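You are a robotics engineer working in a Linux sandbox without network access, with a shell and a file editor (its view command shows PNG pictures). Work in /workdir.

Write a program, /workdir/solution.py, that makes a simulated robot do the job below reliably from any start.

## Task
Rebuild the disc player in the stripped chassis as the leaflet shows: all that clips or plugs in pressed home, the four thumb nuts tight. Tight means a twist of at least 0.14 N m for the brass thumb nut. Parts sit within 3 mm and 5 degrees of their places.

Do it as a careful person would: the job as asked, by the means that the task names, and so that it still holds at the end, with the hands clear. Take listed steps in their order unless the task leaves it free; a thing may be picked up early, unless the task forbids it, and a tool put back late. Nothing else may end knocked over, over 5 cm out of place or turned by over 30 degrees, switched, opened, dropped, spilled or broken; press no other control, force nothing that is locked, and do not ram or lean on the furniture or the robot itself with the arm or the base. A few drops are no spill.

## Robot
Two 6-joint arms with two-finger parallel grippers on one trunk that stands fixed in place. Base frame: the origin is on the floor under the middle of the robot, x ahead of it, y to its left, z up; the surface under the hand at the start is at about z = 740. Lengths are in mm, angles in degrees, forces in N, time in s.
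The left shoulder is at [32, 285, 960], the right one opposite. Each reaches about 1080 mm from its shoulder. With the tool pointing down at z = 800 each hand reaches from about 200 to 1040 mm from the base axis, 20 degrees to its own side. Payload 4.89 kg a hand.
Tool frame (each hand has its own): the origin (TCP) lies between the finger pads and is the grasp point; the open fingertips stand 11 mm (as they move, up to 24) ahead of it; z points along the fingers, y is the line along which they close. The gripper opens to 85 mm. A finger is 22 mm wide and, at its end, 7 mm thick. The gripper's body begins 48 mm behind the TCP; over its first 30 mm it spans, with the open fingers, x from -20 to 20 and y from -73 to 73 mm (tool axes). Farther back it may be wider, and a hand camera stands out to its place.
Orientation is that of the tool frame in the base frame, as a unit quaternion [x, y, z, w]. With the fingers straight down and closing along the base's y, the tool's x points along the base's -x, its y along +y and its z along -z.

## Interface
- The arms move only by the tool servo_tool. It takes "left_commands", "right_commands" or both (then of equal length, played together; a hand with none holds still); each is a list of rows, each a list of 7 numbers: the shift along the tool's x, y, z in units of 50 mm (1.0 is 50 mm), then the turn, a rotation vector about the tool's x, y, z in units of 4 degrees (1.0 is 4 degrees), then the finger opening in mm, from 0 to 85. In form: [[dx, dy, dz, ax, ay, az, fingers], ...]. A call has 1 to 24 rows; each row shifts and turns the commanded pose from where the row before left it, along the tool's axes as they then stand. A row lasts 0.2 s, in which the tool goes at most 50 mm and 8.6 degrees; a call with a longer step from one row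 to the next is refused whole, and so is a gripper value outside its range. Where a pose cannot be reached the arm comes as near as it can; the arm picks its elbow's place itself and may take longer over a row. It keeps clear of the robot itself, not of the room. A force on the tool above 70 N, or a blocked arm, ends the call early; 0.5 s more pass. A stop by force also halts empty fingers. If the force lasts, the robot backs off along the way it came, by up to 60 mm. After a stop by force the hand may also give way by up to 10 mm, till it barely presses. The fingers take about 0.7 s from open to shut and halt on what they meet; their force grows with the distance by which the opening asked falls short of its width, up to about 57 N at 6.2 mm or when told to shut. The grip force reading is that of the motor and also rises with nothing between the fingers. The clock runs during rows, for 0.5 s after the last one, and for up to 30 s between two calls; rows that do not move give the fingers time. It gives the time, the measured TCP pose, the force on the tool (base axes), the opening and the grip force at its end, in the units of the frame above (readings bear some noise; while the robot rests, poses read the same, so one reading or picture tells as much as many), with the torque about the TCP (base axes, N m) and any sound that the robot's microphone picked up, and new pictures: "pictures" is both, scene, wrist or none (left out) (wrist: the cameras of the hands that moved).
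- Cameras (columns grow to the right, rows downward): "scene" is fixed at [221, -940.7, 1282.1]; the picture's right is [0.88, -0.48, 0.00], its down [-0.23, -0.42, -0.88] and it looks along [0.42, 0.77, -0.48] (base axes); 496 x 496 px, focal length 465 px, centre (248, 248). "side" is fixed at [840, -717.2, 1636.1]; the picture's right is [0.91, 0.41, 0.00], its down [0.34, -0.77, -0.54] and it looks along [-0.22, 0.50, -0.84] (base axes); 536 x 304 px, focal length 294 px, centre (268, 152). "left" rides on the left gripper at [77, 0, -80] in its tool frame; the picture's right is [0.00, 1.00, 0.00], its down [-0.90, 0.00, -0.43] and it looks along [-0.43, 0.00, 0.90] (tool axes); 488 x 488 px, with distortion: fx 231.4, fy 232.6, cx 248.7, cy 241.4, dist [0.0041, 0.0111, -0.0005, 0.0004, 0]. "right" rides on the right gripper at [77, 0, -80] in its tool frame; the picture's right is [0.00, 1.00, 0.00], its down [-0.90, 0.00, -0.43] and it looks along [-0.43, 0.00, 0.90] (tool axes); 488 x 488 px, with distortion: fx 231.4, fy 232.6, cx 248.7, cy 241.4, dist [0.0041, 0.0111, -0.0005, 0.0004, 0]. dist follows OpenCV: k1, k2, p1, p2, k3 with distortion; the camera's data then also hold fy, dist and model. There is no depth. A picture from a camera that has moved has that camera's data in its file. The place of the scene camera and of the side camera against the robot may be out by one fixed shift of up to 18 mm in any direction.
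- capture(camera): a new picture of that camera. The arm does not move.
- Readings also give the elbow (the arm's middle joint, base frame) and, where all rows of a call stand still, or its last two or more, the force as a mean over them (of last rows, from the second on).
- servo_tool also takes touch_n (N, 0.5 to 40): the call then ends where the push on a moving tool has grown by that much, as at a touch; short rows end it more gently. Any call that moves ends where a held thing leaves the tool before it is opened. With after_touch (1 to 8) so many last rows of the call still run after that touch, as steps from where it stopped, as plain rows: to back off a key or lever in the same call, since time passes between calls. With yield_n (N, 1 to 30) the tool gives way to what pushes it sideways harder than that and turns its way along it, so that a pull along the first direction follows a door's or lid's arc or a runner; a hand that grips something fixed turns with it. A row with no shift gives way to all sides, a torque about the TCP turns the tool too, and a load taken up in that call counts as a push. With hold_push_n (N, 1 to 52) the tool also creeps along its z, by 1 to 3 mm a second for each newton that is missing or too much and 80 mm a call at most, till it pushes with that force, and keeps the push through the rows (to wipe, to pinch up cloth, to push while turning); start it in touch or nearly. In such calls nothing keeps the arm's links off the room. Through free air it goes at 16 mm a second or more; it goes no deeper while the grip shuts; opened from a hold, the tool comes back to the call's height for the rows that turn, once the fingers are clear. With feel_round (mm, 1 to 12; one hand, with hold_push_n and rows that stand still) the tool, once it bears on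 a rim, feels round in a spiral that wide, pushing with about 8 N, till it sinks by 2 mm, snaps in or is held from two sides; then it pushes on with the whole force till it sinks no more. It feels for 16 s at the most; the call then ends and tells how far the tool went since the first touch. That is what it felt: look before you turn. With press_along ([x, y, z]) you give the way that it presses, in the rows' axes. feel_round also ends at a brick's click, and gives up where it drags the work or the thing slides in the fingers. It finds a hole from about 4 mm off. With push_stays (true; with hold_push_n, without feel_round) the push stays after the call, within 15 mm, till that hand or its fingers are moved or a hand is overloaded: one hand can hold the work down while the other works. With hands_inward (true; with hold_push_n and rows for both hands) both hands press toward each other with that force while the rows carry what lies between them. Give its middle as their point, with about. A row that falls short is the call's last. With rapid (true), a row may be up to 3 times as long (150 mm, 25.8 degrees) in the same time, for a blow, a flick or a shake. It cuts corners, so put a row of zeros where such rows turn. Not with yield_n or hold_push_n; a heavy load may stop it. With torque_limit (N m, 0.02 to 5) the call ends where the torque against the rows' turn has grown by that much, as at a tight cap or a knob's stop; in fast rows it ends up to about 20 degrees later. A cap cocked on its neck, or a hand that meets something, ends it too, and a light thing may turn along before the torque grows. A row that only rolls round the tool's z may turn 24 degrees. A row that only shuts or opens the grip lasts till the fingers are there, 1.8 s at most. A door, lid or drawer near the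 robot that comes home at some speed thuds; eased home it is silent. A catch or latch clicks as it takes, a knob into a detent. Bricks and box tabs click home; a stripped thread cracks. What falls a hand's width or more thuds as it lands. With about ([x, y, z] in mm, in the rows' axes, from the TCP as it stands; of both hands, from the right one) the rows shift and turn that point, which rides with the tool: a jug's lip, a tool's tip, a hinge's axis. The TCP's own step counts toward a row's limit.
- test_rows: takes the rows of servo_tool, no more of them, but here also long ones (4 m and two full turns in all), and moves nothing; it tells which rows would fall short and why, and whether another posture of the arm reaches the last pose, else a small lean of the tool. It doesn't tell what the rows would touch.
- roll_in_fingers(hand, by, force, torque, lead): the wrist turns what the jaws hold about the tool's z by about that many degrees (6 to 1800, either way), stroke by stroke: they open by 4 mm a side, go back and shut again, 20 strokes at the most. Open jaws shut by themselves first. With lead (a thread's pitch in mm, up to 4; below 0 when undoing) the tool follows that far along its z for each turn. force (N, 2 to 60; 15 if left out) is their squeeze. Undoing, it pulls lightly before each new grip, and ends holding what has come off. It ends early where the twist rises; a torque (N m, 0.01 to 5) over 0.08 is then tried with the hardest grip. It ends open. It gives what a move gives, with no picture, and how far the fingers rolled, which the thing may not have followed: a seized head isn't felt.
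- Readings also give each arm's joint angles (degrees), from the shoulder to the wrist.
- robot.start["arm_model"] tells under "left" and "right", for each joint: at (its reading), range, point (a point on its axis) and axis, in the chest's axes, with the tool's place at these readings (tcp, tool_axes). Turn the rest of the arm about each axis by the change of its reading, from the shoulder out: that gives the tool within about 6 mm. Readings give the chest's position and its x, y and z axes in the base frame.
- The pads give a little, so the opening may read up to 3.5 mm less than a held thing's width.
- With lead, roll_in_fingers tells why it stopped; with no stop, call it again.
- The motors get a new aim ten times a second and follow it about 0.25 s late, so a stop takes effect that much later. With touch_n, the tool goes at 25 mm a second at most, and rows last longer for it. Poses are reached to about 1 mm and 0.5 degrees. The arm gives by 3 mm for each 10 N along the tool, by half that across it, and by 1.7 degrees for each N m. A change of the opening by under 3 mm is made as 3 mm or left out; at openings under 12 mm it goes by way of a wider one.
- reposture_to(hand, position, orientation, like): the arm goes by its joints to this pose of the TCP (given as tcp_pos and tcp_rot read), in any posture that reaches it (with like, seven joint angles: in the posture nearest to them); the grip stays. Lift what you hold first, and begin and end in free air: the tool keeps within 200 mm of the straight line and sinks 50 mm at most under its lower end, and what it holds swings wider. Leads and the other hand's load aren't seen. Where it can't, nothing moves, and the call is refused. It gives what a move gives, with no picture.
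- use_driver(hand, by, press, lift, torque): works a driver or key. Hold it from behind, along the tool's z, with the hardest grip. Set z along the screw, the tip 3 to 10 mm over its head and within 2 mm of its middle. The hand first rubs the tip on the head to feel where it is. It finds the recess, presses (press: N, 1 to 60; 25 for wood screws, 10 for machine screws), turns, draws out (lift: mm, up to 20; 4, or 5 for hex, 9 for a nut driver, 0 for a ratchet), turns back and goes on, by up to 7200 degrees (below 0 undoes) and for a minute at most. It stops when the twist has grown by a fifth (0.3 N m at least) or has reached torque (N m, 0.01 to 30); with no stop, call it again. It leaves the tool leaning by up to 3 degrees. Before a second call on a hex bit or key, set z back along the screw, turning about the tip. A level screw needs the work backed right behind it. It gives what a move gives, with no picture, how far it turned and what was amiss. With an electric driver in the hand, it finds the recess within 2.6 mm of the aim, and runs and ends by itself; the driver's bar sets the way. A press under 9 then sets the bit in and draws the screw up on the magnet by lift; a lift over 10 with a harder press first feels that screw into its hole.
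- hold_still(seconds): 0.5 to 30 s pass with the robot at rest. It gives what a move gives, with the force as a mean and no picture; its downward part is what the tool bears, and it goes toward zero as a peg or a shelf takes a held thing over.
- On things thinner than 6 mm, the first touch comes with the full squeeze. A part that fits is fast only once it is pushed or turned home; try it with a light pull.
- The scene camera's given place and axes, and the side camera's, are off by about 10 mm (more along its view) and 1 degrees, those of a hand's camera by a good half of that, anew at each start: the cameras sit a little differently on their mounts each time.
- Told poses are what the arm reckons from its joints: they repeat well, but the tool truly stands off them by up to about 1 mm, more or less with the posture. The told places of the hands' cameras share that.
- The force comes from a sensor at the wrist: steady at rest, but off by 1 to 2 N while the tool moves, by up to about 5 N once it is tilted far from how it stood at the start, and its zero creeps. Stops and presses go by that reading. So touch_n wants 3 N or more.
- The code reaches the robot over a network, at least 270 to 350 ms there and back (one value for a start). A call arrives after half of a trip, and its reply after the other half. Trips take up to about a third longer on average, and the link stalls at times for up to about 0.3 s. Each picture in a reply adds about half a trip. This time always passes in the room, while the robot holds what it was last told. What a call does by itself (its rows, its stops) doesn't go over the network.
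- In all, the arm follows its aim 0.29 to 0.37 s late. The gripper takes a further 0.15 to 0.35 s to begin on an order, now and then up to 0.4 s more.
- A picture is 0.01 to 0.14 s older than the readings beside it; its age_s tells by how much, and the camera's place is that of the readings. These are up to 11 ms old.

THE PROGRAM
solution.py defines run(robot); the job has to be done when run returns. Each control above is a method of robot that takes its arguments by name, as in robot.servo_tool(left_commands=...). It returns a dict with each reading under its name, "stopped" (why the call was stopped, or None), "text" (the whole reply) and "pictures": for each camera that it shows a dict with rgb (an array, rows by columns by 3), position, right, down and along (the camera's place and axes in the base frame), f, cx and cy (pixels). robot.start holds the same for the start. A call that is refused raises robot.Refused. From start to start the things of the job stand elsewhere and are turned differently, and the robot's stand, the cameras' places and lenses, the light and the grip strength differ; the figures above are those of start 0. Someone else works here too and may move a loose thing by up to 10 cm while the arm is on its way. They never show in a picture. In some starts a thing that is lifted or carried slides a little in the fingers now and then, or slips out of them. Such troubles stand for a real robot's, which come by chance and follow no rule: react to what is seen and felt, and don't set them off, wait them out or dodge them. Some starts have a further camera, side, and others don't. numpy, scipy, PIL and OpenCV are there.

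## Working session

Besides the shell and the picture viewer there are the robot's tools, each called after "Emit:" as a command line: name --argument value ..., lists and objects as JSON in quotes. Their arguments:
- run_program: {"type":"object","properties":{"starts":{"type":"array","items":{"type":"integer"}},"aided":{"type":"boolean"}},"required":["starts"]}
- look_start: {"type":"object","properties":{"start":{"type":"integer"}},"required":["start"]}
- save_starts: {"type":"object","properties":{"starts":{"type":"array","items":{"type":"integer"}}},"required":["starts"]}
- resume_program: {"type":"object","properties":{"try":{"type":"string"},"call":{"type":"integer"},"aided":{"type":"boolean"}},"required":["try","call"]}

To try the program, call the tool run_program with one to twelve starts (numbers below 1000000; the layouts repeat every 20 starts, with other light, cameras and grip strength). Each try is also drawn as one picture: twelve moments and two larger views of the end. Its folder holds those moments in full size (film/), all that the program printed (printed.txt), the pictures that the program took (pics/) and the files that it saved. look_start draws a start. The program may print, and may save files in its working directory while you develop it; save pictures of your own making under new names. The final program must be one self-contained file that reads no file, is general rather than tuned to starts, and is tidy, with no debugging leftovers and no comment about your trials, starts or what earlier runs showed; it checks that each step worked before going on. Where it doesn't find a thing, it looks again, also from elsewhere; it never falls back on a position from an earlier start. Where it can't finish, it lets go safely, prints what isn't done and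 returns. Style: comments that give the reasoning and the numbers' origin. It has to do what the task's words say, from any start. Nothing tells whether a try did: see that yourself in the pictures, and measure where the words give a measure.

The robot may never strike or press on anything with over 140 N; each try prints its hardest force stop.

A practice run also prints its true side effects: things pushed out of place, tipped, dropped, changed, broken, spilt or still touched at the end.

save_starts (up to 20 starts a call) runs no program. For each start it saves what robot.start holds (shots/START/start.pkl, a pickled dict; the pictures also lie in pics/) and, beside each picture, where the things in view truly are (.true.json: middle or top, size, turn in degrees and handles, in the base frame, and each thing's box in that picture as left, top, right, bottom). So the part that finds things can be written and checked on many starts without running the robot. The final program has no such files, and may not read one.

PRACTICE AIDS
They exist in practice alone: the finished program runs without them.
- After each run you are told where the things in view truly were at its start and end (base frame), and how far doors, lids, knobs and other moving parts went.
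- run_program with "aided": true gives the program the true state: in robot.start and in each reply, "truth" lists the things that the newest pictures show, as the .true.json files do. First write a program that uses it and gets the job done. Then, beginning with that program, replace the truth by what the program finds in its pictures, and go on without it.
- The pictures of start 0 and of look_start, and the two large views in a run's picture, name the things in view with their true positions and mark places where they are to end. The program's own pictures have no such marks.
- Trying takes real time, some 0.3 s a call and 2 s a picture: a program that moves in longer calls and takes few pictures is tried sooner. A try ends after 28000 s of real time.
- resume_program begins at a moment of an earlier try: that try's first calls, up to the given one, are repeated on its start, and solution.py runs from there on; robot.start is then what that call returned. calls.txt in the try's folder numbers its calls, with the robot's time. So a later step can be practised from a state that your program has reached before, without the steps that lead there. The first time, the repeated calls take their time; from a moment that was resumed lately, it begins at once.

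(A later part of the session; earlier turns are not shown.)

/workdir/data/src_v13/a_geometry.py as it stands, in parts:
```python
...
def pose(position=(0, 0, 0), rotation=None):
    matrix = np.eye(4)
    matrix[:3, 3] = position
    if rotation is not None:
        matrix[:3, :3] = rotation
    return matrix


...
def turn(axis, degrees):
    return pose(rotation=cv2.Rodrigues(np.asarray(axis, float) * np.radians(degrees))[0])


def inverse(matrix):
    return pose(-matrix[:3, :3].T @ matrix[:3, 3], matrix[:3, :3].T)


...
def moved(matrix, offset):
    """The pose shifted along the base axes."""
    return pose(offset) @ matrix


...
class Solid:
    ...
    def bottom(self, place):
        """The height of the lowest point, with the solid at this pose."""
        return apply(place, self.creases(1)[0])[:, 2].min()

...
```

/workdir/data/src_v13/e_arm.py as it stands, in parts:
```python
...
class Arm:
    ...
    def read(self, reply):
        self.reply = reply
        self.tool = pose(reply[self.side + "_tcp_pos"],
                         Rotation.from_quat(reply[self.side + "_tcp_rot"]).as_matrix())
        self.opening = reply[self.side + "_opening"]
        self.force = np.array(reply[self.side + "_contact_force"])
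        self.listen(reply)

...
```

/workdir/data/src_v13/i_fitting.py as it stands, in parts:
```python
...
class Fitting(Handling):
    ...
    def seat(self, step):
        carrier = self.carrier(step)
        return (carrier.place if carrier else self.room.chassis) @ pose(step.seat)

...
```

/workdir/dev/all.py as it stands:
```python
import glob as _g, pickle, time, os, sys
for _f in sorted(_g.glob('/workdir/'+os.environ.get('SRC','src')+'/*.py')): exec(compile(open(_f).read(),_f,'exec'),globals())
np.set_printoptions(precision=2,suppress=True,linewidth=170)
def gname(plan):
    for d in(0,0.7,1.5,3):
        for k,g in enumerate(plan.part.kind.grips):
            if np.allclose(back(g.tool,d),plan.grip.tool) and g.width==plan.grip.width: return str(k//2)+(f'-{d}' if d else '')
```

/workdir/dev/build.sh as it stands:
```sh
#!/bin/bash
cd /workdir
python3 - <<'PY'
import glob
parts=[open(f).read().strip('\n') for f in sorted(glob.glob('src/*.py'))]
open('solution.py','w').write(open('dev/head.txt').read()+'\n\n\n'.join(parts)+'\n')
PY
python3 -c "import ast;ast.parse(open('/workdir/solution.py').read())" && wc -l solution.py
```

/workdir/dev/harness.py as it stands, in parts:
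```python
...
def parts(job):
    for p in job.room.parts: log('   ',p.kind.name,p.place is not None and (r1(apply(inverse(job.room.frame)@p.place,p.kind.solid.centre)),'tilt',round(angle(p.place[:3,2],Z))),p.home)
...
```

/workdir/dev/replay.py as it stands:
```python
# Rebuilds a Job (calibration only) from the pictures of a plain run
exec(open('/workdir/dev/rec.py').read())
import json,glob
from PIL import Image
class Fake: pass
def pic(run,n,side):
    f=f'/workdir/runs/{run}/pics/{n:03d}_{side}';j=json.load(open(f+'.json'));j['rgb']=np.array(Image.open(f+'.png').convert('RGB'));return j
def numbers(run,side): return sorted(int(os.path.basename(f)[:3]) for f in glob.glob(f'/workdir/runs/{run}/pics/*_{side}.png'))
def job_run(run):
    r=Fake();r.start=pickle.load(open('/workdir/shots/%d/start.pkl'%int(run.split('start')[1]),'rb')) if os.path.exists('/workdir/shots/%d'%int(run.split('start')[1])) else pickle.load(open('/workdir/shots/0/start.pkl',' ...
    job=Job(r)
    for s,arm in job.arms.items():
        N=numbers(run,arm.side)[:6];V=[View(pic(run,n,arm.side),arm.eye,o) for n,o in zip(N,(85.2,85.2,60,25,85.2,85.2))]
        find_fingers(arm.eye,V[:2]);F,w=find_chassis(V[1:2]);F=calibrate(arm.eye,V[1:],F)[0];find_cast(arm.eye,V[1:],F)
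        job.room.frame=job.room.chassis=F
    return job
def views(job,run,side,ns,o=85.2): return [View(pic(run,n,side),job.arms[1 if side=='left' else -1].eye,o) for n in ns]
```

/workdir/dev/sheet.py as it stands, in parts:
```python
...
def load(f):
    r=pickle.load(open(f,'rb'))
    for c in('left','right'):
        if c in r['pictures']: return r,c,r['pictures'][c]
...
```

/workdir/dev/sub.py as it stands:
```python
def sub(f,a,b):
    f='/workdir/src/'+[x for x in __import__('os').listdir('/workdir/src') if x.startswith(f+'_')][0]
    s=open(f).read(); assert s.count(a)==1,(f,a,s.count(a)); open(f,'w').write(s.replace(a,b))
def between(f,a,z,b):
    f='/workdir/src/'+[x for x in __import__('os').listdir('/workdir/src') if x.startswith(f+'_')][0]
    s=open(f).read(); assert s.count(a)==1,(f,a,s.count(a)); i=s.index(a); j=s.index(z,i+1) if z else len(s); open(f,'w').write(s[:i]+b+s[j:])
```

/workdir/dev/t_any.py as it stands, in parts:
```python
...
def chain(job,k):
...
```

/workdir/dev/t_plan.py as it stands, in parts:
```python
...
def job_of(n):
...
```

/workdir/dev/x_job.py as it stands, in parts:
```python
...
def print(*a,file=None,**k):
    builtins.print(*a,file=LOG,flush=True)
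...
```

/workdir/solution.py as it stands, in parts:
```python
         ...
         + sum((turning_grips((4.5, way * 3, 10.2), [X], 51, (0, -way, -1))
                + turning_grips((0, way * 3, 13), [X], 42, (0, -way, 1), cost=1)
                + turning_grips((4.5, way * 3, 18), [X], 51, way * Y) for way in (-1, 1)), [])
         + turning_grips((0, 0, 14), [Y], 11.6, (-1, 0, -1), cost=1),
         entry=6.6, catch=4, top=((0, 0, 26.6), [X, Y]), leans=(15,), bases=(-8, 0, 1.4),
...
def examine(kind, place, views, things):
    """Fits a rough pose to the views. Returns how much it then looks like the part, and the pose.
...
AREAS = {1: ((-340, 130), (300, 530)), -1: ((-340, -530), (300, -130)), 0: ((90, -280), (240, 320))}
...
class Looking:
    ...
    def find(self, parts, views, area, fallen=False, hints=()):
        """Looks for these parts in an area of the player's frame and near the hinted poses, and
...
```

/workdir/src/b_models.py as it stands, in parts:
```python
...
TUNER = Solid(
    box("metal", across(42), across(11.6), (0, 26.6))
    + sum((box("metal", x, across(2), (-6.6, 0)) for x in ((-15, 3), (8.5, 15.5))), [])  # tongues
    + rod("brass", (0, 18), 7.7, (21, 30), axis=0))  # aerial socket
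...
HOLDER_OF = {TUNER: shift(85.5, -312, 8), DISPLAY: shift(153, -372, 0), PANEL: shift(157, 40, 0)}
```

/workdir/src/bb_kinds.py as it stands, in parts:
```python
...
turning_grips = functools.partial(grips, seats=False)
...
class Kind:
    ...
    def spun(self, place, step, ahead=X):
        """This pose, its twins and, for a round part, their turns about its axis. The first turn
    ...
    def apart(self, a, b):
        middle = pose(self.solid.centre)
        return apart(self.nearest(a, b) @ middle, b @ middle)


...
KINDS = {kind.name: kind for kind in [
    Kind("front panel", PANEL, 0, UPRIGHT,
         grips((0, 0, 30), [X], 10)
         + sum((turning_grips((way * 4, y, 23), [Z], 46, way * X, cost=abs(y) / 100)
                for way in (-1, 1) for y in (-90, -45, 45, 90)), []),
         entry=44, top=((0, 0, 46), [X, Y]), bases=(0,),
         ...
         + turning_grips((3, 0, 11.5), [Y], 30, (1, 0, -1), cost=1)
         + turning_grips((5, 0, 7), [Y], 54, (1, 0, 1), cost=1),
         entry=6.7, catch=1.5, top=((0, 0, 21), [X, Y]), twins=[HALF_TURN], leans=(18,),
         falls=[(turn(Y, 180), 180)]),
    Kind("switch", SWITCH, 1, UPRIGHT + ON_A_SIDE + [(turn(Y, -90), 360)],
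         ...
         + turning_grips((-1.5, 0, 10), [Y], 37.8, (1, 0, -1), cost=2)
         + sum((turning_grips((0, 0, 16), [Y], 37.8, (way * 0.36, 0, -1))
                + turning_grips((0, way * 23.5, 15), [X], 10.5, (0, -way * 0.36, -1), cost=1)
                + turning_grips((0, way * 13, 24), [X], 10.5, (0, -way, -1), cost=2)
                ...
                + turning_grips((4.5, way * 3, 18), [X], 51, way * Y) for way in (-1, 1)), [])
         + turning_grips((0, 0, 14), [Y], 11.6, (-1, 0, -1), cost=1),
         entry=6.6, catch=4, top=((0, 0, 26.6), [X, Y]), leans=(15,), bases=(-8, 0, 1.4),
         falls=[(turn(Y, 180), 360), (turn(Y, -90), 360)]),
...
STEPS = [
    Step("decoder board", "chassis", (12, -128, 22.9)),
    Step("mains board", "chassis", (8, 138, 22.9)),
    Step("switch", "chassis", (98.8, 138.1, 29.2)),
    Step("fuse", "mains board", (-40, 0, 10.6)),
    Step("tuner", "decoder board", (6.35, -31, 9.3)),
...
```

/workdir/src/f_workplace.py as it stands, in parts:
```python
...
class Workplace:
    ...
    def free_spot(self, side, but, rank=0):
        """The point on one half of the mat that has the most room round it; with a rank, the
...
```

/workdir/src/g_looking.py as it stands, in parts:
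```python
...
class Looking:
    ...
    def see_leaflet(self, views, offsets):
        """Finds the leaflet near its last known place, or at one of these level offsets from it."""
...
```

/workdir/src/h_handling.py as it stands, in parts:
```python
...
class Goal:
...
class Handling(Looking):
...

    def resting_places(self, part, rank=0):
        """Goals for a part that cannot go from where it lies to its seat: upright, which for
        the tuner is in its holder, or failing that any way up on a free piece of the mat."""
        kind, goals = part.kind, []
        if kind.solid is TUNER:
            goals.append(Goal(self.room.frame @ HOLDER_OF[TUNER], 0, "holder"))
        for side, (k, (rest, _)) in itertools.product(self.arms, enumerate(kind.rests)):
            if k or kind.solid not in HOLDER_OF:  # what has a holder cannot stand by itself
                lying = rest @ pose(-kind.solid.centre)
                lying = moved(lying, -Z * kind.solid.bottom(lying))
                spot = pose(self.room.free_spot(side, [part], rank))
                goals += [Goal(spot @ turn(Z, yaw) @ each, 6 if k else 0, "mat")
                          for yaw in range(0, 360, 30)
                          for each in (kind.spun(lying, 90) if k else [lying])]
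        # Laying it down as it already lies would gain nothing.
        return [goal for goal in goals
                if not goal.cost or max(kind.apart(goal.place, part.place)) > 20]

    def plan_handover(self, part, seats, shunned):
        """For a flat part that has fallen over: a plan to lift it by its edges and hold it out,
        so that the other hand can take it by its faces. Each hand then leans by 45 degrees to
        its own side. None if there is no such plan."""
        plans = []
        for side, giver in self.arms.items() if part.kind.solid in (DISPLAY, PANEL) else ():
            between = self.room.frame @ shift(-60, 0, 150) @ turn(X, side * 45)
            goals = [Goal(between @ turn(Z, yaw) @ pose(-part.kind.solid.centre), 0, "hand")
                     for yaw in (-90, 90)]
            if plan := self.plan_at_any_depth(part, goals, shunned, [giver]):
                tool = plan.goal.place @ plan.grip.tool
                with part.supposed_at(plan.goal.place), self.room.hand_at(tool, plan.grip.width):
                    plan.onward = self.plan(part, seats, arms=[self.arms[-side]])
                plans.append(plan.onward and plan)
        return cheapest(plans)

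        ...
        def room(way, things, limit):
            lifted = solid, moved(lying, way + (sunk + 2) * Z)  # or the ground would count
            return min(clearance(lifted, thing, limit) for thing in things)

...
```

```bash
cd /workdir && cat > /tmp/e3.py <<'E'
exec(open('dev/sub.py').read())
between('h','    def resting_places(self','    def plan_handover','''    def resting_places(self, part, rank=0):
        """Goals for a part that cannot go from where it lies to its seat: upright, which for
        the tuner is in its holder, or failing that on its side on a free piece of the mat. Last of
        all, a small part is only carried there and turned about, to suit a better grip."""
        kind, goals = part.kind, []
        rests = [(rest, 6 if k else 0) for k, (rest, _) in enumerate(kind.rests)
                 if k or kind.solid not in HOLDER_OF]  # what has a holder cannot stand by itself
        if kind.falls and kind.solid.extent < 40:
            rests.append((pose((0, 0, 0), part.place[:3, :3]), 12))
        if kind.solid is TUNER:
            goals.append(Goal(self.room.frame @ HOLDER_OF[TUNER], 0, "holder"))
        for side, (rest, cost) in itertools.product(self.arms, rests):
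            lying = rest @ pose(-kind.solid.centre)
            lying = moved(lying, -Z * kind.solid.bottom(lying))
            spot = pose(self.room.free_spot(side, [part], rank))
            goals += [Goal(spot @ turn(Z, yaw) @ each, cost, "mat") for yaw in range(0, 360, 30)
                      for each in (kind.spun(lying, 90) if cost else [lying])]
        # Laying it down as it already lies would gain nothing.
        return [goal for goal in goals
                if not goal.cost or max(kind.apart(goal.place, part.place)) > 20]

''')
sub('bb','''         + sum((turning_grips((0, 0, 16), [Y], 37.8, (way * 0.36, 0, -1))
''','''         + turning_grips((0, 0, 14), [Y], 37.8, Z, cost=1)
         + sum((turning_grips((0, 0, 16), [Y], 37.8, (way * 0.36, 0, -1))
                + turning_grips((way * 5, 0, 14), [Y], 37.8, way * X, cost=1)
''')
sub('bb','''         + turning_grips((0, 0, 14), [Y], 11.6, (-1, 0, -1), cost=1),
''','''         + sum((turning_grips((0, 0, 14), [Y], 11.6, way, cost=1) for way in (-X - Z, -X, Z)), []),
''')
sub('bb','''         + turning_grips((5, 0, 7), [Y], 54, (1, 0, 1), cost=1),
''','''         + turning_grips((5, 0, 7), [Y], 54, (1, 0, 1), cost=1)
         + turning_grips((0, 0, 10), [X], 28, Z, cost=1),
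''')
E
python3 /tmp/e3.py; python3 -c "
exec(open('/workdir/dev/all.py').read())
print({k:round(v.solid.extent) for k,v in KINDS.items()})"
cat > /tmp/t210b.py <<'E'
import sys;sys.argv=sys.argv[:1]
exec(open('/workdir/dev/t_any.py').read())
F,P=pickle.load(open('/tmp/p210.pkl','rb'))
for p in P:
    job=job_of(30);R=job.room
    for i in range(2): R.parts[i].place=job.seat(STEPS[i]);R.parts[i].home=True
    R.parts[2].place=R.frame@inverse(F)@p;print(chain(job,2))
E
export OMP_NUM_THREADS=1 OPENBLAS_NUM_THREADS=1
( (python3 /tmp/t210b.py; python3 dev/t_any.py "[2,3,4,5,9,14,2]" "[6,7,56,1017,1045]" 100;python3 dev/t_any.py "[2,4,5,15,16,0,1,10]" "range(3000,4000)" 120 ) > /tmp/o1.txt 2>&1 & python3 dev/t_plan.py $(seq 20 39) > /tmp/plan_v14.txt 2>&1; wait); head -8 /tmp/o1.txt; cat /tmp/o1.txt | awk '{print $1,$4}' | sort | uniq -c;  grep -h "^FAIL" /tmp/o1.txt; diff <(sed 's/ [0-9]*s / /' /tmp/plan_new.txt | sort -n) <(sed 's/ [0-9]*s / /' /tmp/plan_v14.txt)
```

```text
{'front panel': 179, 'drive': 97, 'decoder board': 80, 'mains board': 75, 'display': 53, 'clamp bridge': 71, 'cooler': 32, 'switch': 27, 'tuner': 31, 'thumb nut': 15, 'damper': 12, 'fuse': 17}
(True, ['lma6', 'lma', 'lse'])
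(True, ['lma6', 'lma', 'lse'])
ok   6 28 switch 4 [101, 495, 5] ['lma12', 'lma6', 'lma', 'lse'] 1s
ok   7 38 switch 5 [240, 400, 6] ['lma12', 'lma6', 'lma', 'lse'] 7s
ok   56 27 switch 6 [220, 472, 5] ['lsh', 'lma12', 'lma', 'lse'] 9s
FAIL 1017 39 tuner 4 [34, -339, 25] ['rsh', 'rsh', 'rsh', 'rsh', 'rsh', 'rsh', 'rsh'] 75s
FAIL 1045 34 tuner 4 [-10, -358, 25] ['rsh', 'rsh', 'rsh', 'rsh', 'lsh', 'lsh', 'lsh'] 144s
ok   3000 35 switch 3 [101, 324, 14] ['lma', 'lse'] 0s
      2 (True, 'lse'])
      3 FAIL tuner
      1 ok clamp
      1 ok cooler
      1 ok decoder
      1 ok display
      1 ok drive
      1 ok mains
      5 ok switch
      1 ok tuner
FAIL 1017 39 tuner 4 [34, -339, 25] ['rsh', 'rsh', 'rsh', 'rsh', 'rsh', 'rsh', 'rsh'] 75s
FAIL 1045 34 tuner 4 [-10, -358, 25] ['rsh', 'rsh', 'rsh', 'rsh', 'lsh', 'lsh', 'lsh'] 144s
FAIL 3009 25 tuner 4 [39, -110, 50] ['lsh', 'lsh', 'lsh', 'lsh', 'lsh', 'lsh', 'lsh'] 178s
5c5
< 4  swit:l6m1.4>l0s2.4 tune:r1h2.7>r0s2.0 damp:l8m7.6>l7m2.5>l0s0.9 damp:l11m8.1>l7m2.8>l0s1.0 disp:r3s4.5
---
> 4  swit:l7m1.4>l0s2.4 tune:r1h2.7>r0s2.0 damp:l8m7.6>l7m2.5>l0s0.9 damp:l11m8.1>l7m2.8>l0s1.0 disp:r3s4.5
9c9
< 8  swit:l7m2.2>l0s1.4 fuse:l2s3.4 tune:r1h3.3>r0s2.0 nut:r1m0.8>r0s1.0 disp:r3s4.3
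---
> 8  swit:l9m2.2>l0s1.4 fuse:l2s3.4 tune:r1h3.3>r0s2.0 nut:r1m0.8>r0s1.0 disp:r3s4.3
```

```bash
cd /workdir && cat > /tmp/e4.py <<'E'
exec(open('dev/sub.py').read())
sub('bb','''                + turning_grips((0, way * 3, 13), [X], 42, (0, -way, 1), cost=1)
''','''                + turning_grips((0, way * 3, 13), [X], 42, (0, -way, 1), cost=1)
                + turning_grips((3, 0, 10), [Z], 33.2, (-1, -way, 0), cost=1, short=3)
''')
E
python3 /tmp/e4.py
cat > /tmp/tdr.py <<'E'
exec(open('/workdir/dev/replay.py').read())
run='067_start224';job=job_run(run);room=job.room
F,p=pickle.load(open('/tmp/p224.pkl','rb'));d=room.parts[10];N=numbers(run,'left');V=views(job,run,'left',N[6:15])
job.find([d],V,AREAS[1]);print(apart(p,d.place),examine(d.kind,d.place,V,[])[0] if 0 else '')
L=views(job,run,'left',[3,5,6,8,9,13,15,16])+views(job,run,'right',numbers(run,'right')[2:7]);job.see_leaflet(L,itertools.product((-5, 15), (0, -25, 25)));print(room.leaflet[:3,3]);job.see_leaflet([],[(0,0)])
E
export OMP_NUM_THREADS=1 OPENBLAS_NUM_THREADS=1
( timeout 60 python3 dev/t_any.py "[2,3,4,5,9,14,2]" "[1017,1045]" 100 > /tmp/o1.txt 2>&1 & python3 /tmp/tdr.py; wait); cat /tmp/o1.txt; sh dev/build.sh; python3 dev/lint.py; cp solution.py data/solution_v14.py; rm -rf data/src_v14; cp -r src data/src_v14
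```

```text
(np.float64(0.030185951602002103), np.float64(0.026435832692707266)) 
[218.94  -0.99  -2.93]
ok   1017 39 tuner 4 [34, -339, 25] ['rma6', 'rho', 'rse'] 0s
ok   1045 34 tuner 4 [-10, -358, 25] ['rma6', 'rho', 'rse'] 0s
2665 solution.py
unused in_the_chassis {'relief'}
unused askew {'relief'}
```

Emit:
run_program --starts '[210,236,224,211,214,215,217,218,219,220,221,256]'

```text
start 210: the program ran to its end; ended at 1898 s after 514 calls; force stops 0; side effects: none; picture: runs/068_start210/film.png
truly, at the start (base frame, mm): stripped player chassis middle [727.0, -75.0, 777.0], turned -90.0 degrees; mains switch block middle [840.0, 347.0, 762.0], turned 78.0 degrees; blue rubber damper middle [604.0, 134.0, 746.0], turned -65.0 degrees; blue rubber damper middle [502.0, 119.0, 746.0], turned -77.0 degrees; blue rubber damper middle [913.0, 161.0, 754.0], turned -34.0 degrees; blue rubber damper middle [900.0, 373.0, 747.0], turned 2.0 degrees; black disc drive middle [697.0, 210.0, 764.0], turned -90.0 degrees; blue display board middle [874.0, -296.0, 753.0], turned -84.0 degrees; black front panel middle [884.0, -35.0, 771.0], turned -90.0 degrees; brown mains board middle [834.0, 215.0, 762.0], turned 0.0 degrees; green decoder board middle [700.0, -337.0, 762.0], turned -90.0 degrees; white ceramic fuse middle [897.0, 290.0, 751.0], turned -2.0 degrees; finned cooler middle [814.0, -313.0, 758.0], turned -90.0 degrees; tuner module middle [759.0, -405.0, 754.0], turned 165.0 degrees; brass thumb nut middle [786.0, -442.0, 754.0], turned 105.0 degrees; brass thumb nut middle [604.0, -506.0, 748.0], turned -124.0 degrees
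truly, at the end (base frame, mm): stripped player chassis middle [727.0, -75.0, 777.0], turned -90.0 degrees; mains switch block middle [820.0, 63.0, 791.0], turned -90.0 degrees; blue rubber damper middle [679.0, -11.0, 769.0], turned -97.0 degrees; blue rubber damper middle [791.0, -11.0, 769.0], turned -64.0 degrees; blue rubber damper middle [791.0, -123.0, 769.0], turned -33.0 degrees; blue rubber damper middle [679.0, -123.0, 769.0], turned 157.0 degrees; black disc drive middle [735.0, -67.0, 791.0], turned -90.0 degrees; blue display board middle [653.0, -191.0, 781.0], turned -90.0 degrees; black front panel middle [636.0, -75.0, 786.0], turned -90.0 degrees; brown mains board middle [735.0, 63.0, 785.0], turned -90.0 degrees; green decoder board middle [742.0, -203.0, 785.0], turned -90.0 degrees; white ceramic fuse middle [695.0, 63.0, 782.0], turned -90.0 degrees; finned cooler middle [701.0, -201.0, 786.0], turned -90.0 degrees; tuner module middle [750.0, -234.0, 790.0], turned -90.0 degrees; brass thumb nut middle [679.0, -123.0, 788.0], turned -158.0 degrees; brass thumb nut middle [791.0, -123.0, 788.0], turned -172.0 degrees
decoder board: it slipped out of the fingers
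decoder board: it is not where it was
The player is rebuilt.

start 236: the program ran to its end; ended at 1810 s after 452 calls; force stops 0; side effects: none; picture: runs/068_start236/film.png
truly, at the start (base frame, mm): stripped player chassis middle [677.0, 75.0, 777.0], turned -90.0 degrees; mains switch block middle [860.0, 472.0, 762.0], turned 165.0 degrees; blue rubber damper middle [491.0, 455.0, 746.0], turned -53.0 degrees; blue rubber damper middle [512.0, 346.0, 746.0], turned -90.0 degrees; blue rubber damper middle [785.0, 467.0, 754.0], turned -73.0 degrees; blue rubber damper middle [694.0, 508.0, 754.0], turned 145.0 degrees; black disc drive middle [647.0, 360.0, 764.0], turned -90.0 degrees; blue display board middle [826.0, -297.0, 766.0], turned -90.0 degrees; black front panel middle [834.0, 115.0, 771.0], turned -90.0 degrees; brown mains board middle [784.0, 365.0, 762.0], turned 0.0 degrees; green decoder board middle [650.0, -187.0, 762.0], turned -90.0 degrees; finned cooler middle [767.0, -292.0, 758.0], turned -120.0 degrees; tuner module middle [787.0, -179.0, 754.0], turned 102.0 degrees; brass thumb nut middle [706.0, -261.0, 754.0], turned 2.0 degrees; brass thumb nut middle [554.0, -319.0, 749.0], turned 160.0 degrees; brass thumb nut middle [705.0, -309.0, 754.0], turned 119.0 degrees
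truly, at the end (base frame, mm): stripped player chassis middle [677.0, 76.0, 777.0], turned -90.0 degrees; mains switch block middle [769.0, 214.0, 791.0], turned -90.0 degrees; blue rubber damper middle [628.0, 27.0, 769.0], turned -66.0 degrees; blue rubber damper middle [629.0, 139.0, 769.0], turned -91.0 degrees; blue rubber damper middle [740.0, 140.0, 769.0], turned -83.0 degrees; blue rubber damper middle [740.0, 28.0, 769.0], turned 130.0 degrees; black disc drive middle [684.0, 84.0, 791.0], turned -90.0 degrees; blue display board middle [602.0, -40.0, 781.0], turned -90.0 degrees; black front panel middle [586.0, 75.0, 786.0], turned -90.0 degrees; brown mains board middle [684.0, 214.0, 785.0], turned -90.0 degrees; green decoder board middle [692.0, -52.0, 785.0], turned -90.0 degrees; white ceramic fuse middle [644.0, 213.0, 782.0], turned -90.0 degrees; finned cooler middle [651.0, -50.0, 786.0], turned -90.0 degrees; tuner module middle [699.0, -83.0, 790.0], turned -90.0 degrees; brass thumb nut middle [740.0, 140.0, 788.0], turned 21.0 degrees; brass thumb nut middle [629.0, 28.0, 788.0], turned 115.0 degrees
fuse: it is not where it was
The player is rebuilt.

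start 224: the program ran to its end; ended at 1943 s after 491 calls; force stops 0; side effects: none; picture: runs/068_start224/film.png
truly, at the start (base frame, mm): stripped player chassis middle [627.0, -75.0, 777.0], turned -90.0 degrees; mains switch block middle [817.0, 376.0, 758.0], turned -179.0 degrees; blue rubber damper middle [437.0, 115.0, 746.0], turned 61.0 degrees; blue rubber damper middle [522.0, 374.0, 747.0], turned 180.0 degrees; blue rubber damper middle [668.0, 354.0, 754.0], turned -12.0 degrees; blue rubber damper middle [730.0, 374.0, 749.0], turned 19.0 degrees; black disc drive middle [597.0, 210.0, 764.0], turned -90.0 degrees; blue display board middle [701.0, -489.0, 753.0], turned 131.0 degrees; black front panel middle [784.0, -35.0, 771.0], turned -90.0 degrees; brown mains board middle [734.0, 215.0, 762.0], turned 0.0 degrees; green decoder board middle [600.0, -337.0, 762.0], turned -90.0 degrees; white ceramic fuse middle [735.0, 325.0, 751.0], turned -82.0 degrees; finned cooler middle [714.0, -313.0, 758.0], turned -90.0 degrees; tuner module middle [748.0, -404.0, 754.0], turned 95.0 degrees; brass thumb nut middle [550.0, -425.0, 754.0], turned -90.0 degrees; brass thumb nut middle [466.0, -499.0, 746.0], turned -83.0 degrees
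truly, at the end (base frame, mm): stripped player chassis middle [627.0, -74.0, 777.0], turned -90.0 degrees; mains switch block middle [719.0, 63.0, 791.0], turned -90.0 degrees; black disc drive middle [634.0, -66.0, 791.0], turned -90.0 degrees; blue display board middle [552.0, -190.0, 781.0], turned -90.0 degrees; black front panel middle [535.0, -74.0, 786.0], turned -90.0 degrees; brown mains board middle [634.0, 64.0, 785.0], turned -90.0 degrees; green decoder board middle [642.0, -202.0, 785.0], turned -90.0 degrees; white ceramic fuse middle [594.0, 63.0, 782.0], turned -90.0 degrees; finned cooler middle [601.0, -200.0, 786.0], turned -90.0 degrees; tuner module middle [649.0, -233.0, 790.0], turned -90.0 degrees; brass thumb nut middle [691.0, -122.0, 788.0], turned -95.0 degrees; brass thumb nut middle [579.0, -122.0, 788.0], turned -103.0 degrees; brass thumb nut middle [691.0, -10.0, 788.0], turned 87.0 degrees; brass thumb nut middle [579.0, -10.0, 788.0], turned -159.0 degrees; grey clamp bridge middle [634.0, -66.0, 806.0], turned 90.0 degrees; blue cloth middle [613.0, -636.0, 761.0], its own corners [[743.0, -684.0, 741.0], [698.0, -609.0, 741.0], [549.0, -573.0, 741.0], [482.0, -716.0, 762.0]], 28% lying open
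The player is rebuilt.

start 211: the program ran to its end; ended at 1964 s after 496 calls; force stops 0; side effects: none; picture: runs/068_start211/film.png
truly, at the start (base frame, mm): stripped player chassis middle [677.0, 75.0, 777.0], turned -90.0 degrees; mains switch block middle [802.0, 466.0, 762.0], turned -142.0 degrees; blue rubber damper middle [622.0, 473.0, 754.0], turned -70.0 degrees; blue rubber damper middle [629.0, 508.0, 754.0], turned -104.0 degrees; blue rubber damper middle [694.0, 524.0, 749.0], turned 161.0 degrees; blue rubber damper middle [802.0, 527.0, 747.0], turned -1.0 degrees; black disc drive middle [605.0, 363.0, 764.0], turned 104.0 degrees; blue display board middle [889.0, -353.0, 752.0], turned 50.0 degrees; black front panel middle [834.0, 115.0, 771.0], turned -90.0 degrees; brown mains board middle [784.0, 365.0, 762.0], turned 0.0 degrees; green decoder board middle [650.0, -187.0, 762.0], turned -90.0 degrees; finned cooler middle [717.0, -281.0, 758.0], turned -6.0 degrees; tuner module middle [766.0, -237.0, 766.0], turned -90.0 degrees; brass thumb nut middle [629.0, -266.0, 754.0], turned -15.0 degrees; brass thumb nut middle [568.0, -326.0, 754.0], turned -150.0 degrees; brass thumb nut middle [787.0, -183.0, 754.0], turned -168.0 degrees
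truly, at the end (base frame, mm): stripped player chassis middle [676.0, 75.0, 777.0], turned -90.0 degrees; mains switch block middle [769.0, 212.0, 791.0], turned -90.0 degrees; black disc drive middle [684.0, 83.0, 791.0], turned -90.0 degrees; blue display board middle [602.0, -41.0, 781.0], turned -90.0 degrees; black front panel middle [585.0, 75.0, 786.0], turned -90.0 degrees; brown mains board middle [684.0, 213.0, 785.0], turned -90.0 degrees; green decoder board middle [691.0, -53.0, 785.0], turned -90.0 degrees; white ceramic fuse middle [644.0, 213.0, 782.0], turned 90.0 degrees; finned cooler middle [650.0, -51.0, 786.0], turned -90.0 degrees; tuner module middle [699.0, -84.0, 790.0], turned -90.0 degrees; brass thumb nut middle [740.0, 139.0, 788.0], turned -1.0 degrees; brass thumb nut middle [740.0, 27.0, 788.0], turned -128.0 degrees; brass thumb nut middle [628.0, 27.0, 788.0], turned 132.0 degrees; brass thumb nut middle [628.0, 139.0, 788.0], turned -38.0 degrees; grey clamp bridge middle [684.0, 83.0, 806.0], turned -90.0 degrees; blue cloth middle [663.0, -486.0, 761.0], its own corners [[793.0, -534.0, 741.0], [747.0, -459.0, 741.0], [599.0, -423.0, 741.0], [532.0, -566.0, 762.0]], 28% lying open
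damper: it is not where it was
damper: no free way for the arm
The player is rebuilt.

start 214: the program ran to its end; ended at 1724 s after 471 calls; force stops 0; side effects: none; picture: runs/068_start214/film.png
truly, at the start (base frame, mm): stripped player chassis middle [627.0, 75.0, 777.0], turned -90.0 degrees; mains switch block middle [690.0, 528.0, 759.0], turned 42.0 degrees; blue rubber damper middle [350.0, 252.0, 746.0], turned -22.0 degrees; blue rubber damper middle [550.0, 502.0, 754.0], turned -13.0 degrees; blue rubber damper middle [691.0, 396.0, 754.0], turned -155.0 degrees; blue rubber damper middle [805.0, 315.0, 754.0], turned 92.0 degrees; black disc drive middle [551.0, 360.0, 764.0], turned 7.0 degrees; blue display board middle [754.0, -327.0, 753.0], turned -119.0 degrees; black front panel middle [784.0, 115.0, 771.0], turned -90.0 degrees; brown mains board middle [819.0, 473.0, 762.0], turned 77.0 degrees; green decoder board middle [600.0, -187.0, 762.0], turned -90.0 degrees; white ceramic fuse middle [643.0, 420.0, 751.0], turned 87.0 degrees; finned cooler middle [747.0, -163.0, 758.0], turned 7.0 degrees; tuner module middle [619.0, -258.0, 754.0], turned -23.0 degrees; brass thumb nut middle [532.0, -271.0, 754.0], turned -104.0 degrees; brass thumb nut middle [540.0, -321.0, 754.0], turned 12.0 degrees
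truly, at the end (base frame, mm): stripped player chassis middle [626.0, 75.0, 777.0], turned -90.0 degrees; mains switch block middle [718.0, 214.0, 791.0], turned -90.0 degrees; blue rubber damper middle [691.0, 28.0, 769.0], turned -169.0 degrees; black disc drive middle [634.0, 83.0, 791.0], turned -90.0 degrees; blue display board middle [552.0, -41.0, 781.0], turned -90.0 degrees; black front panel middle [535.0, 75.0, 786.0], turned -90.0 degrees; brown mains board middle [634.0, 213.0, 785.0], turned -90.0 degrees; green decoder board middle [642.0, -53.0, 785.0], turned -90.0 degrees; white ceramic fuse middle [594.0, 213.0, 782.0], turned 90.0 degrees; finned cooler middle [601.0, -51.0, 786.0], turned -90.0 degrees; tuner module middle [649.0, -84.0, 790.0], turned -90.0 degrees; brass thumb nut middle [690.0, 139.0, 788.0], turned -92.0 degrees; brass thumb nut middle [578.0, 139.0, 788.0], turned 26.0 degrees; brass thumb nut middle [690.0, 27.0, 788.0], turned 31.0 degrees; brass thumb nut middle [578.0, 27.0, 788.0], turned 151.0 degrees; grey clamp bridge middle [634.0, 83.0, 806.0], turned 90.0 degrees
The player is rebuilt.

start 215: the program ran to its end; ended at 1698 s after 423 calls; force stops 0; side effects: none; picture: runs/068_start215/film.png
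truly, at the start (base frame, mm): stripped player chassis middle [577.0, 25.0, 777.0], turned -90.0 degrees; mains switch block middle [716.0, 417.0, 762.0], turned -90.0 degrees; blue rubber damper middle [557.0, 456.0, 754.0], turned 74.0 degrees; blue rubber damper middle [374.0, 314.0, 746.0], turned 81.0 degrees; blue rubber damper middle [626.0, 406.0, 754.0], turned 36.0 degrees; blue rubber damper middle [769.0, 427.0, 754.0], turned 140.0 degrees; black disc drive middle [547.0, 310.0, 764.0], turned -90.0 degrees; blue display board middle [726.0, -347.0, 766.0], turned -90.0 degrees; black front panel middle [734.0, 65.0, 771.0], turned -90.0 degrees; brown mains board middle [684.0, 315.0, 762.0], turned 0.0 degrees; green decoder board middle [550.0, -237.0, 762.0], turned -90.0 degrees; white ceramic fuse middle [621.0, 449.0, 751.0], turned 63.0 degrees; finned cooler middle [679.0, -365.0, 758.0], turned -54.0 degrees; tuner module middle [679.0, -268.0, 755.0], turned 82.0 degrees; brass thumb nut middle [491.0, -333.0, 754.0], turned 5.0 degrees; brass thumb nut middle [484.0, -367.0, 754.0], turned 80.0 degrees
truly, at the end (base frame, mm): stripped player chassis middle [576.0, 25.0, 777.0], turned -90.0 degrees; mains switch block middle [667.0, 163.0, 791.0], turned -90.0 degrees; blue rubber damper middle [640.0, -22.0, 769.0], turned 70.0 degrees; black disc drive middle [583.0, 33.0, 791.0], turned -90.0 degrees; blue display board middle [502.0, -92.0, 781.0], turned -90.0 degrees; black front panel middle [485.0, 24.0, 786.0], turned -90.0 degrees; brown mains board middle [583.0, 163.0, 785.0], turned -90.0 degrees; green decoder board middle [592.0, -103.0, 785.0], turned -90.0 degrees; white ceramic fuse middle [543.0, 163.0, 782.0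], turned 90.0 degrees; finned cooler middle [551.0, -101.0, 786.0], turned -90.0 degrees; tuner module middle [600.0, -134.0, 790.0], turned -90.0 degrees; brass thumb nut middle [528.0, -23.0, 788.0], turned -46.0 degrees; brass thumb nut middle [527.0, 89.0, 788.0], turned 151.0 degrees; brass thumb nut middle [640.0, -22.0, 788.0], turned 149.0 degrees; brass thumb nut middle [639.0, 90.0, 788.0], turned -151.0 degrees; grey clamp bridge middle [583.0, 33.0, 806.0], turned -89.0 degrees
The player is rebuilt.

start 217: the program ran to its end; ended at 1734 s after 457 calls; force stops 0; side effects: none; picture: runs/068_start217/film.png
truly, at the start (base frame, mm): stripped player chassis middle [577.0, 25.0, 777.0], turned -90.0 degrees; mains switch block middle [792.0, 448.0, 759.0], turned 57.0 degrees; blue rubber damper middle [329.0, 339.0, 746.0], turned 28.0 degrees; blue rubber damper middle [565.0, 481.0, 747.0], turned 168.0 degrees; blue rubber damper middle [791.0, 328.0, 746.0], turned -11.0 degrees; blue rubber damper middle [639.0, 451.0, 754.0], turned 60.0 degrees; black disc drive middle [547.0, 310.0, 764.0], turned -90.0 degrees; blue display board middle [763.0, -354.0, 753.0], turned 13.0 degrees; black front panel middle [734.0, 65.0, 771.0], turned -90.0 degrees; brown mains board middle [684.0, 315.0, 762.0], turned 0.0 degrees; green decoder board middle [550.0, -237.0, 762.0], turned -90.0 degrees; white ceramic fuse middle [765.0, 261.0, 751.0], turned 87.0 degrees; finned cooler middle [661.0, -228.0, 758.0], turned 34.0 degrees; tuner module middle [583.0, -335.0, 754.0], turned 98.0 degrees; brass thumb nut middle [524.0, -324.0, 754.0], turned 93.0 degrees; brass thumb nut middle [608.0, -386.0, 754.0], turned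 174.0 degrees
truly, at the end (base frame, mm): stripped player chassis middle [576.0, 25.0, 777.0], turned -90.0 degrees; mains switch block middle [668.0, 163.0, 791.0], turned -90.0 degrees; blue rubber damper middle [640.0, -23.0, 769.0], turned 45.0 degrees; black disc drive middle [584.0, 33.0, 791.0], turned -90.0 degrees; blue display board middle [501.0, -91.0, 781.0], turned -90.0 degrees; black front panel middle [485.0, 25.0, 786.0], turned -90.0 degrees; brown mains board middle [584.0, 163.0, 785.0], turned -90.0 degrees; green decoder board middle [591.0, -103.0, 785.0], turned -90.0 degrees; white ceramic fuse middle [544.0, 163.0, 782.0], turned 90.0 degrees; finned cooler middle [550.0, -101.0, 786.0], turned 90.0 degrees; tuner module middle [598.0, -134.0, 790.0], turned -90.0 degrees; brass thumb nut middle [528.0, -23.0, 788.0], turned 57.0 degrees; brass thumb nut middle [640.0, -23.0, 788.0], turned -156.0 degrees; brass thumb nut middle [528.0, 89.0, 788.0], turned 62.0 degrees; brass thumb nut middle [640.0, 89.0, 788.0], turned 86.0 degrees; grey clamp bridge middle [584.0, 33.0, 806.0], turned -90.0 degrees
fuse: it is not where it was
thumb nut: it slipped out of the fingers
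The player is rebuilt.

start 218: the program ran to its end; ended at 1860 s after 463 calls; force stops 0; side effects: none; picture: runs/068_start218/film.png
truly, at the start (base frame, mm): stripped player chassis middle [627.0, -25.0, 777.0], turned -90.0 degrees; mains switch block middle [846.0, 357.0, 759.0], turned -48.0 degrees; blue rubber damper middle [449.0, 173.0, 746.0], turned 16.0 degrees; blue rubber damper middle [458.0, 367.0, 746.0], turned 30.0 degrees; blue rubber damper middle [636.0, 406.0, 754.0], turned 125.0 degrees; blue rubber damper middle [693.0, 423.0, 749.0], turned 173.0 degrees; black disc drive middle [597.0, 260.0, 764.0], turned -90.0 degrees; blue display board middle [816.0, -419.0, 753.0], turned 125.0 degrees; black front panel middle [784.0, 15.0, 771.0], turned -90.0 degrees; brown mains board middle [734.0, 265.0, 762.0], turned 0.0 degrees; green decoder board middle [547.0, -277.0, 762.0], turned 83.0 degrees; white ceramic fuse middle [680.0, 401.0, 751.0], turned 177.0 degrees; finned cooler middle [708.0, -390.0, 758.0], turned -150.0 degrees; tuner module middle [642.0, -374.0, 754.0], turned -146.0 degrees; brass thumb nut middle [558.0, -402.0, 754.0], turned -127.0 degrees; brass thumb nut middle [661.0, -477.0, 749.0], turned -175.0 degrees
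truly, at the end (base frame, mm): stripped player chassis middle [627.0, -25.0, 777.0], turned -90.0 degrees; mains switch block middle [719.0, 113.0, 791.0], turned -90.0 degrees; blue rubber damper middle [579.0, -73.0, 769.0], turned 67.0 degrees; black disc drive middle [635.0, -17.0, 791.0], turned -90.0 degrees; blue display board middle [553.0, -141.0, 781.0], turned -90.0 degrees; black front panel middle [536.0, -25.0, 786.0], turned -90.0 degrees; brown mains board middle [634.0, 113.0, 785.0], turned -90.0 degrees; green decoder board middle [642.0, -153.0, 785.0], turned -90.0 degrees; white ceramic fuse middle [594.0, 113.0, 782.0], turned 90.0 degrees; finned cooler middle [601.0, -151.0, 786.0], turned -90.0 degrees; tuner module middle [650.0, -184.0, 790.0], turned -90.0 degrees; brass thumb nut middle [691.0, -73.0, 788.0], turned -96.0 degrees; brass thumb nut middle [579.0, -73.0, 788.0], turned -100.0 degrees; brass thumb nut middle [691.0, 39.0, 788.0], turned -129.0 degrees; brass thumb nut middle [579.0, 39.0, 788.0], turned 142.0 degrees; grey clamp bridge middle [635.0, -17.0, 806.0], turned -90.0 degrees
damper: it is not where it was
The player is rebuilt.

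start 219: the program ran to its end; ended at 1734 s after 426 calls; force stops 0; side effects: none; picture: runs/068_start219/film.png
truly, at the start (base frame, mm): stripped player chassis middle [677.0, 75.0, 777.0], turned -90.0 degrees; mains switch block middle [788.0, 507.0, 762.0], turned 142.0 degrees; blue rubber damper middle [536.0, 546.0, 746.0], turned -109.0 degrees; blue rubber damper middle [512.0, 388.0, 746.0], turned 121.0 degrees; blue rubber damper middle [723.0, 491.0, 754.0], turned 116.0 degrees; blue rubber damper middle [865.0, 468.0, 754.0], turned -66.0 degrees; black disc drive middle [647.0, 360.0, 764.0], turned -90.0 degrees; blue display board middle [788.0, -319.0, 753.0], turned 32.0 degrees; black front panel middle [834.0, 115.0, 771.0], turned -90.0 degrees; brown mains board middle [784.0, 365.0, 762.0], turned 0.0 degrees; green decoder board middle [650.0, -187.0, 762.0], turned -90.0 degrees; white ceramic fuse middle [845.0, 455.0, 751.0], turned -96.0 degrees; finned cooler middle [768.0, -203.0, 758.0], turned -35.0 degrees; tuner module middle [693.0, -303.0, 754.0], turned -136.0 degrees; brass thumb nut middle [611.0, -279.0, 754.0], turned 138.0 degrees; brass thumb nut middle [554.0, -371.0, 746.0], turned -95.0 degrees
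truly, at the end (base frame, mm): stripped player chassis middle [677.0, 76.0, 777.0], turned -90.0 degrees; mains switch block middle [769.0, 213.0, 791.0], turned -90.0 degrees; blue rubber damper middle [629.0, 140.0, 769.0], turned -140.0 degrees; blue rubber damper middle [741.0, 139.0, 769.0], turned 109.0 degrees; blue rubber damper middle [629.0, 27.0, 769.0], turned 102.0 degrees; blue rubber damper middle [740.0, 27.0, 769.0], turned -80.0 degrees; black disc drive middle [684.0, 83.0, 791.0], turned -90.0 degrees; blue display board middle [602.0, -41.0, 781.0], turned -90.0 degrees; black front panel middle [586.0, 75.0, 786.0], turned -90.0 degrees; brown mains board middle [685.0, 214.0, 785.0], turned -90.0 degrees; green decoder board middle [692.0, -52.0, 785.0], turned -90.0 degrees; white ceramic fuse middle [645.0, 213.0, 782.0], turned -90.0 degrees; finned cooler middle [651.0, -51.0, 786.0], turned -90.0 degrees; tuner module middle [699.0, -83.0, 790.0], turned -90.0 degrees; brass thumb nut middle [741.0, 139.0, 788.0], turned 150.0 degrees; brass thumb nut middle [629.0, 28.0, 788.0], turned -158.0 degrees
The player is rebuilt.

start 220: the program ran to its end; ended at 1899 s after 473 calls; force stops 0; side effects: none; picture: runs/068_start220/film.png
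truly, at the start (base frame, mm): stripped player chassis middle [577.0, -75.0, 777.0], turned -90.0 degrees; mains switch block middle [701.0, 339.0, 762.0], turned 77.0 degrees; blue rubber damper middle [298.0, 323.0, 746.0], turned 168.0 degrees; blue rubber damper middle [307.0, 283.0, 746.0], turned -122.0 degrees; blue rubber damper middle [760.0, 185.0, 754.0], turned -33.0 degrees; blue rubber damper middle [602.0, 374.0, 747.0], turned -180.0 degrees; black disc drive middle [516.0, 212.0, 764.0], turned -16.0 degrees; blue display board middle [794.0, -505.0, 751.0], turned -58.0 degrees; black front panel middle [734.0, -35.0, 771.0], turned -90.0 degrees; brown mains board middle [684.0, 215.0, 762.0], turned 0.0 degrees; green decoder board middle [550.0, -337.0, 762.0], turned -90.0 degrees; white ceramic fuse middle [808.0, 297.0, 743.0], turned -143.0 degrees; finned cooler middle [669.0, -324.0, 758.0], turned 25.0 degrees; tuner module middle [655.0, -438.0, 754.0], turned 167.0 degrees; brass thumb nut middle [515.0, -410.0, 754.0], turned -179.0 degrees; brass thumb nut middle [609.0, -477.0, 754.0], turned 46.0 degrees
truly, at the end (base frame, mm): stripped player chassis middle [576.0, -75.0, 777.0], turned -90.0 degrees; mains switch block middle [669.0, 62.0, 791.0], turned -90.0 degrees; black disc drive middle [584.0, -68.0, 791.0], turned -90.0 degrees; blue display board middle [502.0, -192.0, 781.0], turned -90.0 degrees; black front panel middle [485.0, -75.0, 786.0], turned -90.0 degrees; brown mains board middle [584.0, 63.0, 785.0], turned -90.0 degrees; green decoder board middle [591.0, -203.0, 785.0], turned -90.0 degrees; white ceramic fuse middle [544.0, 62.0, 782.0], turned 90.0 degrees; finned cooler middle [550.0, -201.0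, 786.0], turned 90.0 degrees; tuner module middle [599.0, -234.0, 790.0], turned -90.0 degrees; brass thumb nut middle [640.0, -11.0, 788.0], turned -148.0 degrees; brass thumb nut middle [640.0, -123.0, 788.0], turned 74.0 degrees; brass thumb nut middle [528.0, -123.0, 788.0], turned 80.0 degrees; brass thumb nut middle [528.0, -11.0, 788.0], turned 120.0 degrees; grey clamp bridge middle [584.0, -68.0, 806.0], turned 90.0 degrees; blue cloth middle [563.0, -636.0, 761.0], its own corners [[693.0, -684.0, 741.0], [648.0, -609.0, 741.0], [499.0, -573.0, 741.0], [432.0, -716.0, 762.0]], 28% lying open
fuse: the fingers did not close on it
The player is rebuilt.

start 221: the program ran to its end; ended at 1708 s after 440 calls; force stops 0; side effects: none; picture: runs/068_start221/film.png
truly, at the start (base frame, mm): stripped player chassis middle [577.0, -75.0, 777.0], turned -90.0 degrees; mains switch block middle [632.0, 361.0, 762.0], turned -71.0 degrees; blue rubber damper middle [452.0, 259.0, 746.0], turned -50.0 degrees; blue rubber damper middle [398.0, 132.0, 746.0], turned -67.0 degrees; blue rubber damper middle [666.0, 304.0, 754.0], turned 152.0 degrees; blue rubber damper middle [767.0, 148.0, 754.0], turned 8.0 degrees; black disc drive middle [547.0, 210.0, 764.0], turned -90.0 degrees; blue display board middle [779.0, -505.0, 753.0], turned 41.0 degrees; black front panel middle [734.0, -35.0, 771.0], turned -90.0 degrees; brown mains board middle [684.0, 215.0, 762.0], turned 0.0 degrees; green decoder board middle [488.0, -325.0, 762.0], turned -98.0 degrees; white ceramic fuse middle [800.0, 209.0, 743.0], turned -44.0 degrees; finned cooler middle [618.0, -325.0, 758.0], turned -149.0 degrees; tuner module middle [612.0, -388.0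, 754.0], turned -110.0 degrees; brass thumb nut middle [667.0, -418.0, 754.0], turned 92.0 degrees; brass thumb nut middle [642.0, -467.0, 754.0], turned -116.0 degrees
truly, at the end (base frame, mm): stripped player chassis middle [576.0, -75.0, 777.0], turned -90.0 degrees; mains switch block middle [669.0, 63.0, 791.0], turned -90.0 degrees; black disc drive middle [585.0, -66.0, 791.0], turned -90.0 degrees; blue display board middle [502.0, -190.0, 781.0], turned -90.0 degrees; black front panel middle [485.0, -75.0, 786.0], turned -90.0 degrees; brown mains board middle [585.0, 63.0, 785.0], turned -90.0 degrees; green decoder board middle [591.0, -203.0, 785.0], turned -90.0 degrees; white ceramic fuse middle [545.0, 63.0, 782.0], turned 90.0 degrees; finned cooler middle [550.0, -201.0, 786.0], turned -90.0 degrees; tuner module middle [599.0, -234.0, 790.0], turned -90.0 degrees; brass thumb nut middle [528.0, -10.0, 788.0], turned 170.0 degrees; brass thumb nut middle [640.0, -123.0, 788.0], turned -92.0 degrees; brass thumb nut middle [640.0, -11.0, 788.0], turned -157.0 degrees; brass thumb nut middle [528.0, -122.0, 788.0], turned -8.0 degrees; grey clamp bridge middle [585.0, -66.0, 806.0], turned 90.0 degrees; blue cloth middle [563.0, -636.0, 761.0], its own corners [[693.0, -684.0, 741.0], [648.0, -609.0, 741.0], [499.0, -573.0, 741.0], [432.0, -716.0, 762.0]], 28% lying open
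The player is rebuilt.

start 256: the program ran to its end; ended at 1317 s after 367 calls; force stops 0; side effects: none; picture: runs/068_start256/film.png
truly, at the start (base frame, mm): stripped player chassis middle [677.0, 75.0, 777.0], turned -90.0 degrees; mains switch block middle [859.0, 472.0, 762.0], turned 165.0 degrees; blue rubber damper middle [491.0, 455.0, 746.0], turned -53.0 degrees; blue rubber damper middle [512.0, 346.0, 746.0], turned -90.0 degrees; blue rubber damper middle [785.0, 467.0, 754.0], turned -73.0 degrees; blue rubber damper middle [694.0, 508.0, 754.0], turned 145.0 degrees; black disc drive middle [647.0, 360.0, 764.0], turned -90.0 degrees; blue display board middle [826.0, -297.0, 766.0], turned -90.0 degrees; black front panel middle [834.0, 115.0, 771.0], turned -90.0 degrees; brown mains board middle [784.0, 365.0, 762.0], turned 0.0 degrees; green decoder board middle [650.0, -187.0, 762.0], turned -90.0 degrees; white ceramic fuse middle [896.0, 291.0, 743.0], turned -142.0 degrees; finned cooler middle [767.0, -292.0, 758.0], turned -120.0 degrees; tuner module middle [787.0, -179.0, 754.0], turned 102.0 degrees; brass thumb nut middle [706.0, -261.0, 754.0], turned 2.0 degrees; brass thumb nut middle [554.0, -319.0, 749.0], turned 160.0 degrees
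truly, at the end (base frame, mm): stripped player chassis middle [677.0, 75.0, 777.0], turned -90.0 degrees; mains switch block middle [770.0, 213.0, 791.0], turned -90.0 degrees; blue rubber damper middle [629.0, 140.0, 769.0], turned -67.0 degrees; blue rubber damper middle [742.0, 139.0, 769.0], turned -74.0 degrees; blue rubber damper middle [763.0, 236.0, 769.0], turned -179.0 degrees; blue rubber damper middle [741.0, 27.0, 769.0], turned 130.0 degrees; black disc drive middle [647.0, 360.0, 764.0], turned -90.0 degrees; blue display board middle [826.0, -297.0, 766.0], turned -90.0 degrees; black front panel middle [834.0, 115.0, 771.0], turned -90.0 degrees; brown mains board middle [685.0, 213.0, 785.0], turned -90.0 degrees; green decoder board middle [692.0, -53.0, 785.0], turned -90.0 degrees; white ceramic fuse middle [645.0, 213.0, 782.0], turned -90.0 degrees; finned cooler middle [651.0, -51.0, 786.0], turned -90.0 degrees; tuner module middle [700.0, -84.0, 790.0], turned -90.0 degrees; brass thumb nut middle [706.0, -261.0, 754.0], turned 2.0 degrees; brass thumb nut middle [554.0, -319.0, 749.0], turned 160.0 degrees
mains board: it is not where it was
damper: it slipped out of the fingers
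Gave up: it was not found, or cannot be taken as it lies.
Not done: damper, drive, thumb nut, thumb nut, thumb nut, thumb nut, clamp bridge, display, front panel
```

```bash
cd /workdir && cp -r runs/068_start256 keep/ && python3 - <<'E'
import json,glob,os
for f in sorted(glob.glob('runs/068_start256/pics/*_left.json'))[40:90]:
    j=json.load(open(f));print(os.path.basename(f)[:3],[round(x) for x in j['position']],end='; ')
E
```

```text
158 [832, 367, 956]; 159 [890, 393, 957]; 160 [860, 272, 957]; 161 [881, 375, 894]; 162 [847, 414, 854]; 163 [878, 368, 894]; 164 [847, 409, 855]; 171 [577, 215, 906]; 177 [575, 214, 918]; 185 [568, 215, 919]; 249 [765, 458, 911]; 250 [708, 443, 884]; 260 [620, 10, 1016]; 261 [620, 130, 1017]; 262 [691, 152, 956]; 263 [690, 222, 956]; 264 [810, 247, 957]; 265 [809, 127, 957]; 266 [495, 350, 902]; 268 [437, 365, 877]; 274 [664, 140, 914]; 279 [665, 140, 896]; 280 [673, 500, 912]; 282 [616, 485, 885]; 290 [663, 27, 913]; 296 [663, 28, 896]; 298 [477, 448, 907]; 299 [418, 433, 878]; 305 [553, 139, 913]; 318 [551, 139, 896]; 319 [694, 195, 957]; 320 [694, 265, 957]; 321 [814, 290, 957]; 322 [814, 170, 957]; 324 [473, 305, 927]; 325 [614, 305, 927]; 326 [754, 305, 927]; 327 [823, 195, 927]; 328 [833, 306, 927]; 330 [892, 436, 927]; 331 [753, 435, 927]; 332 [613, 434, 926]; 333 [473, 434, 926]; 346 [738, 164, 956]; 347 [739, 235, 956]; 348 [857, 260, 957]; 349 [827, 140, 957]; 358 [608, 125, 956]; 359 [608, 195, 956]; 360 [729, 220, 956]; 
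```

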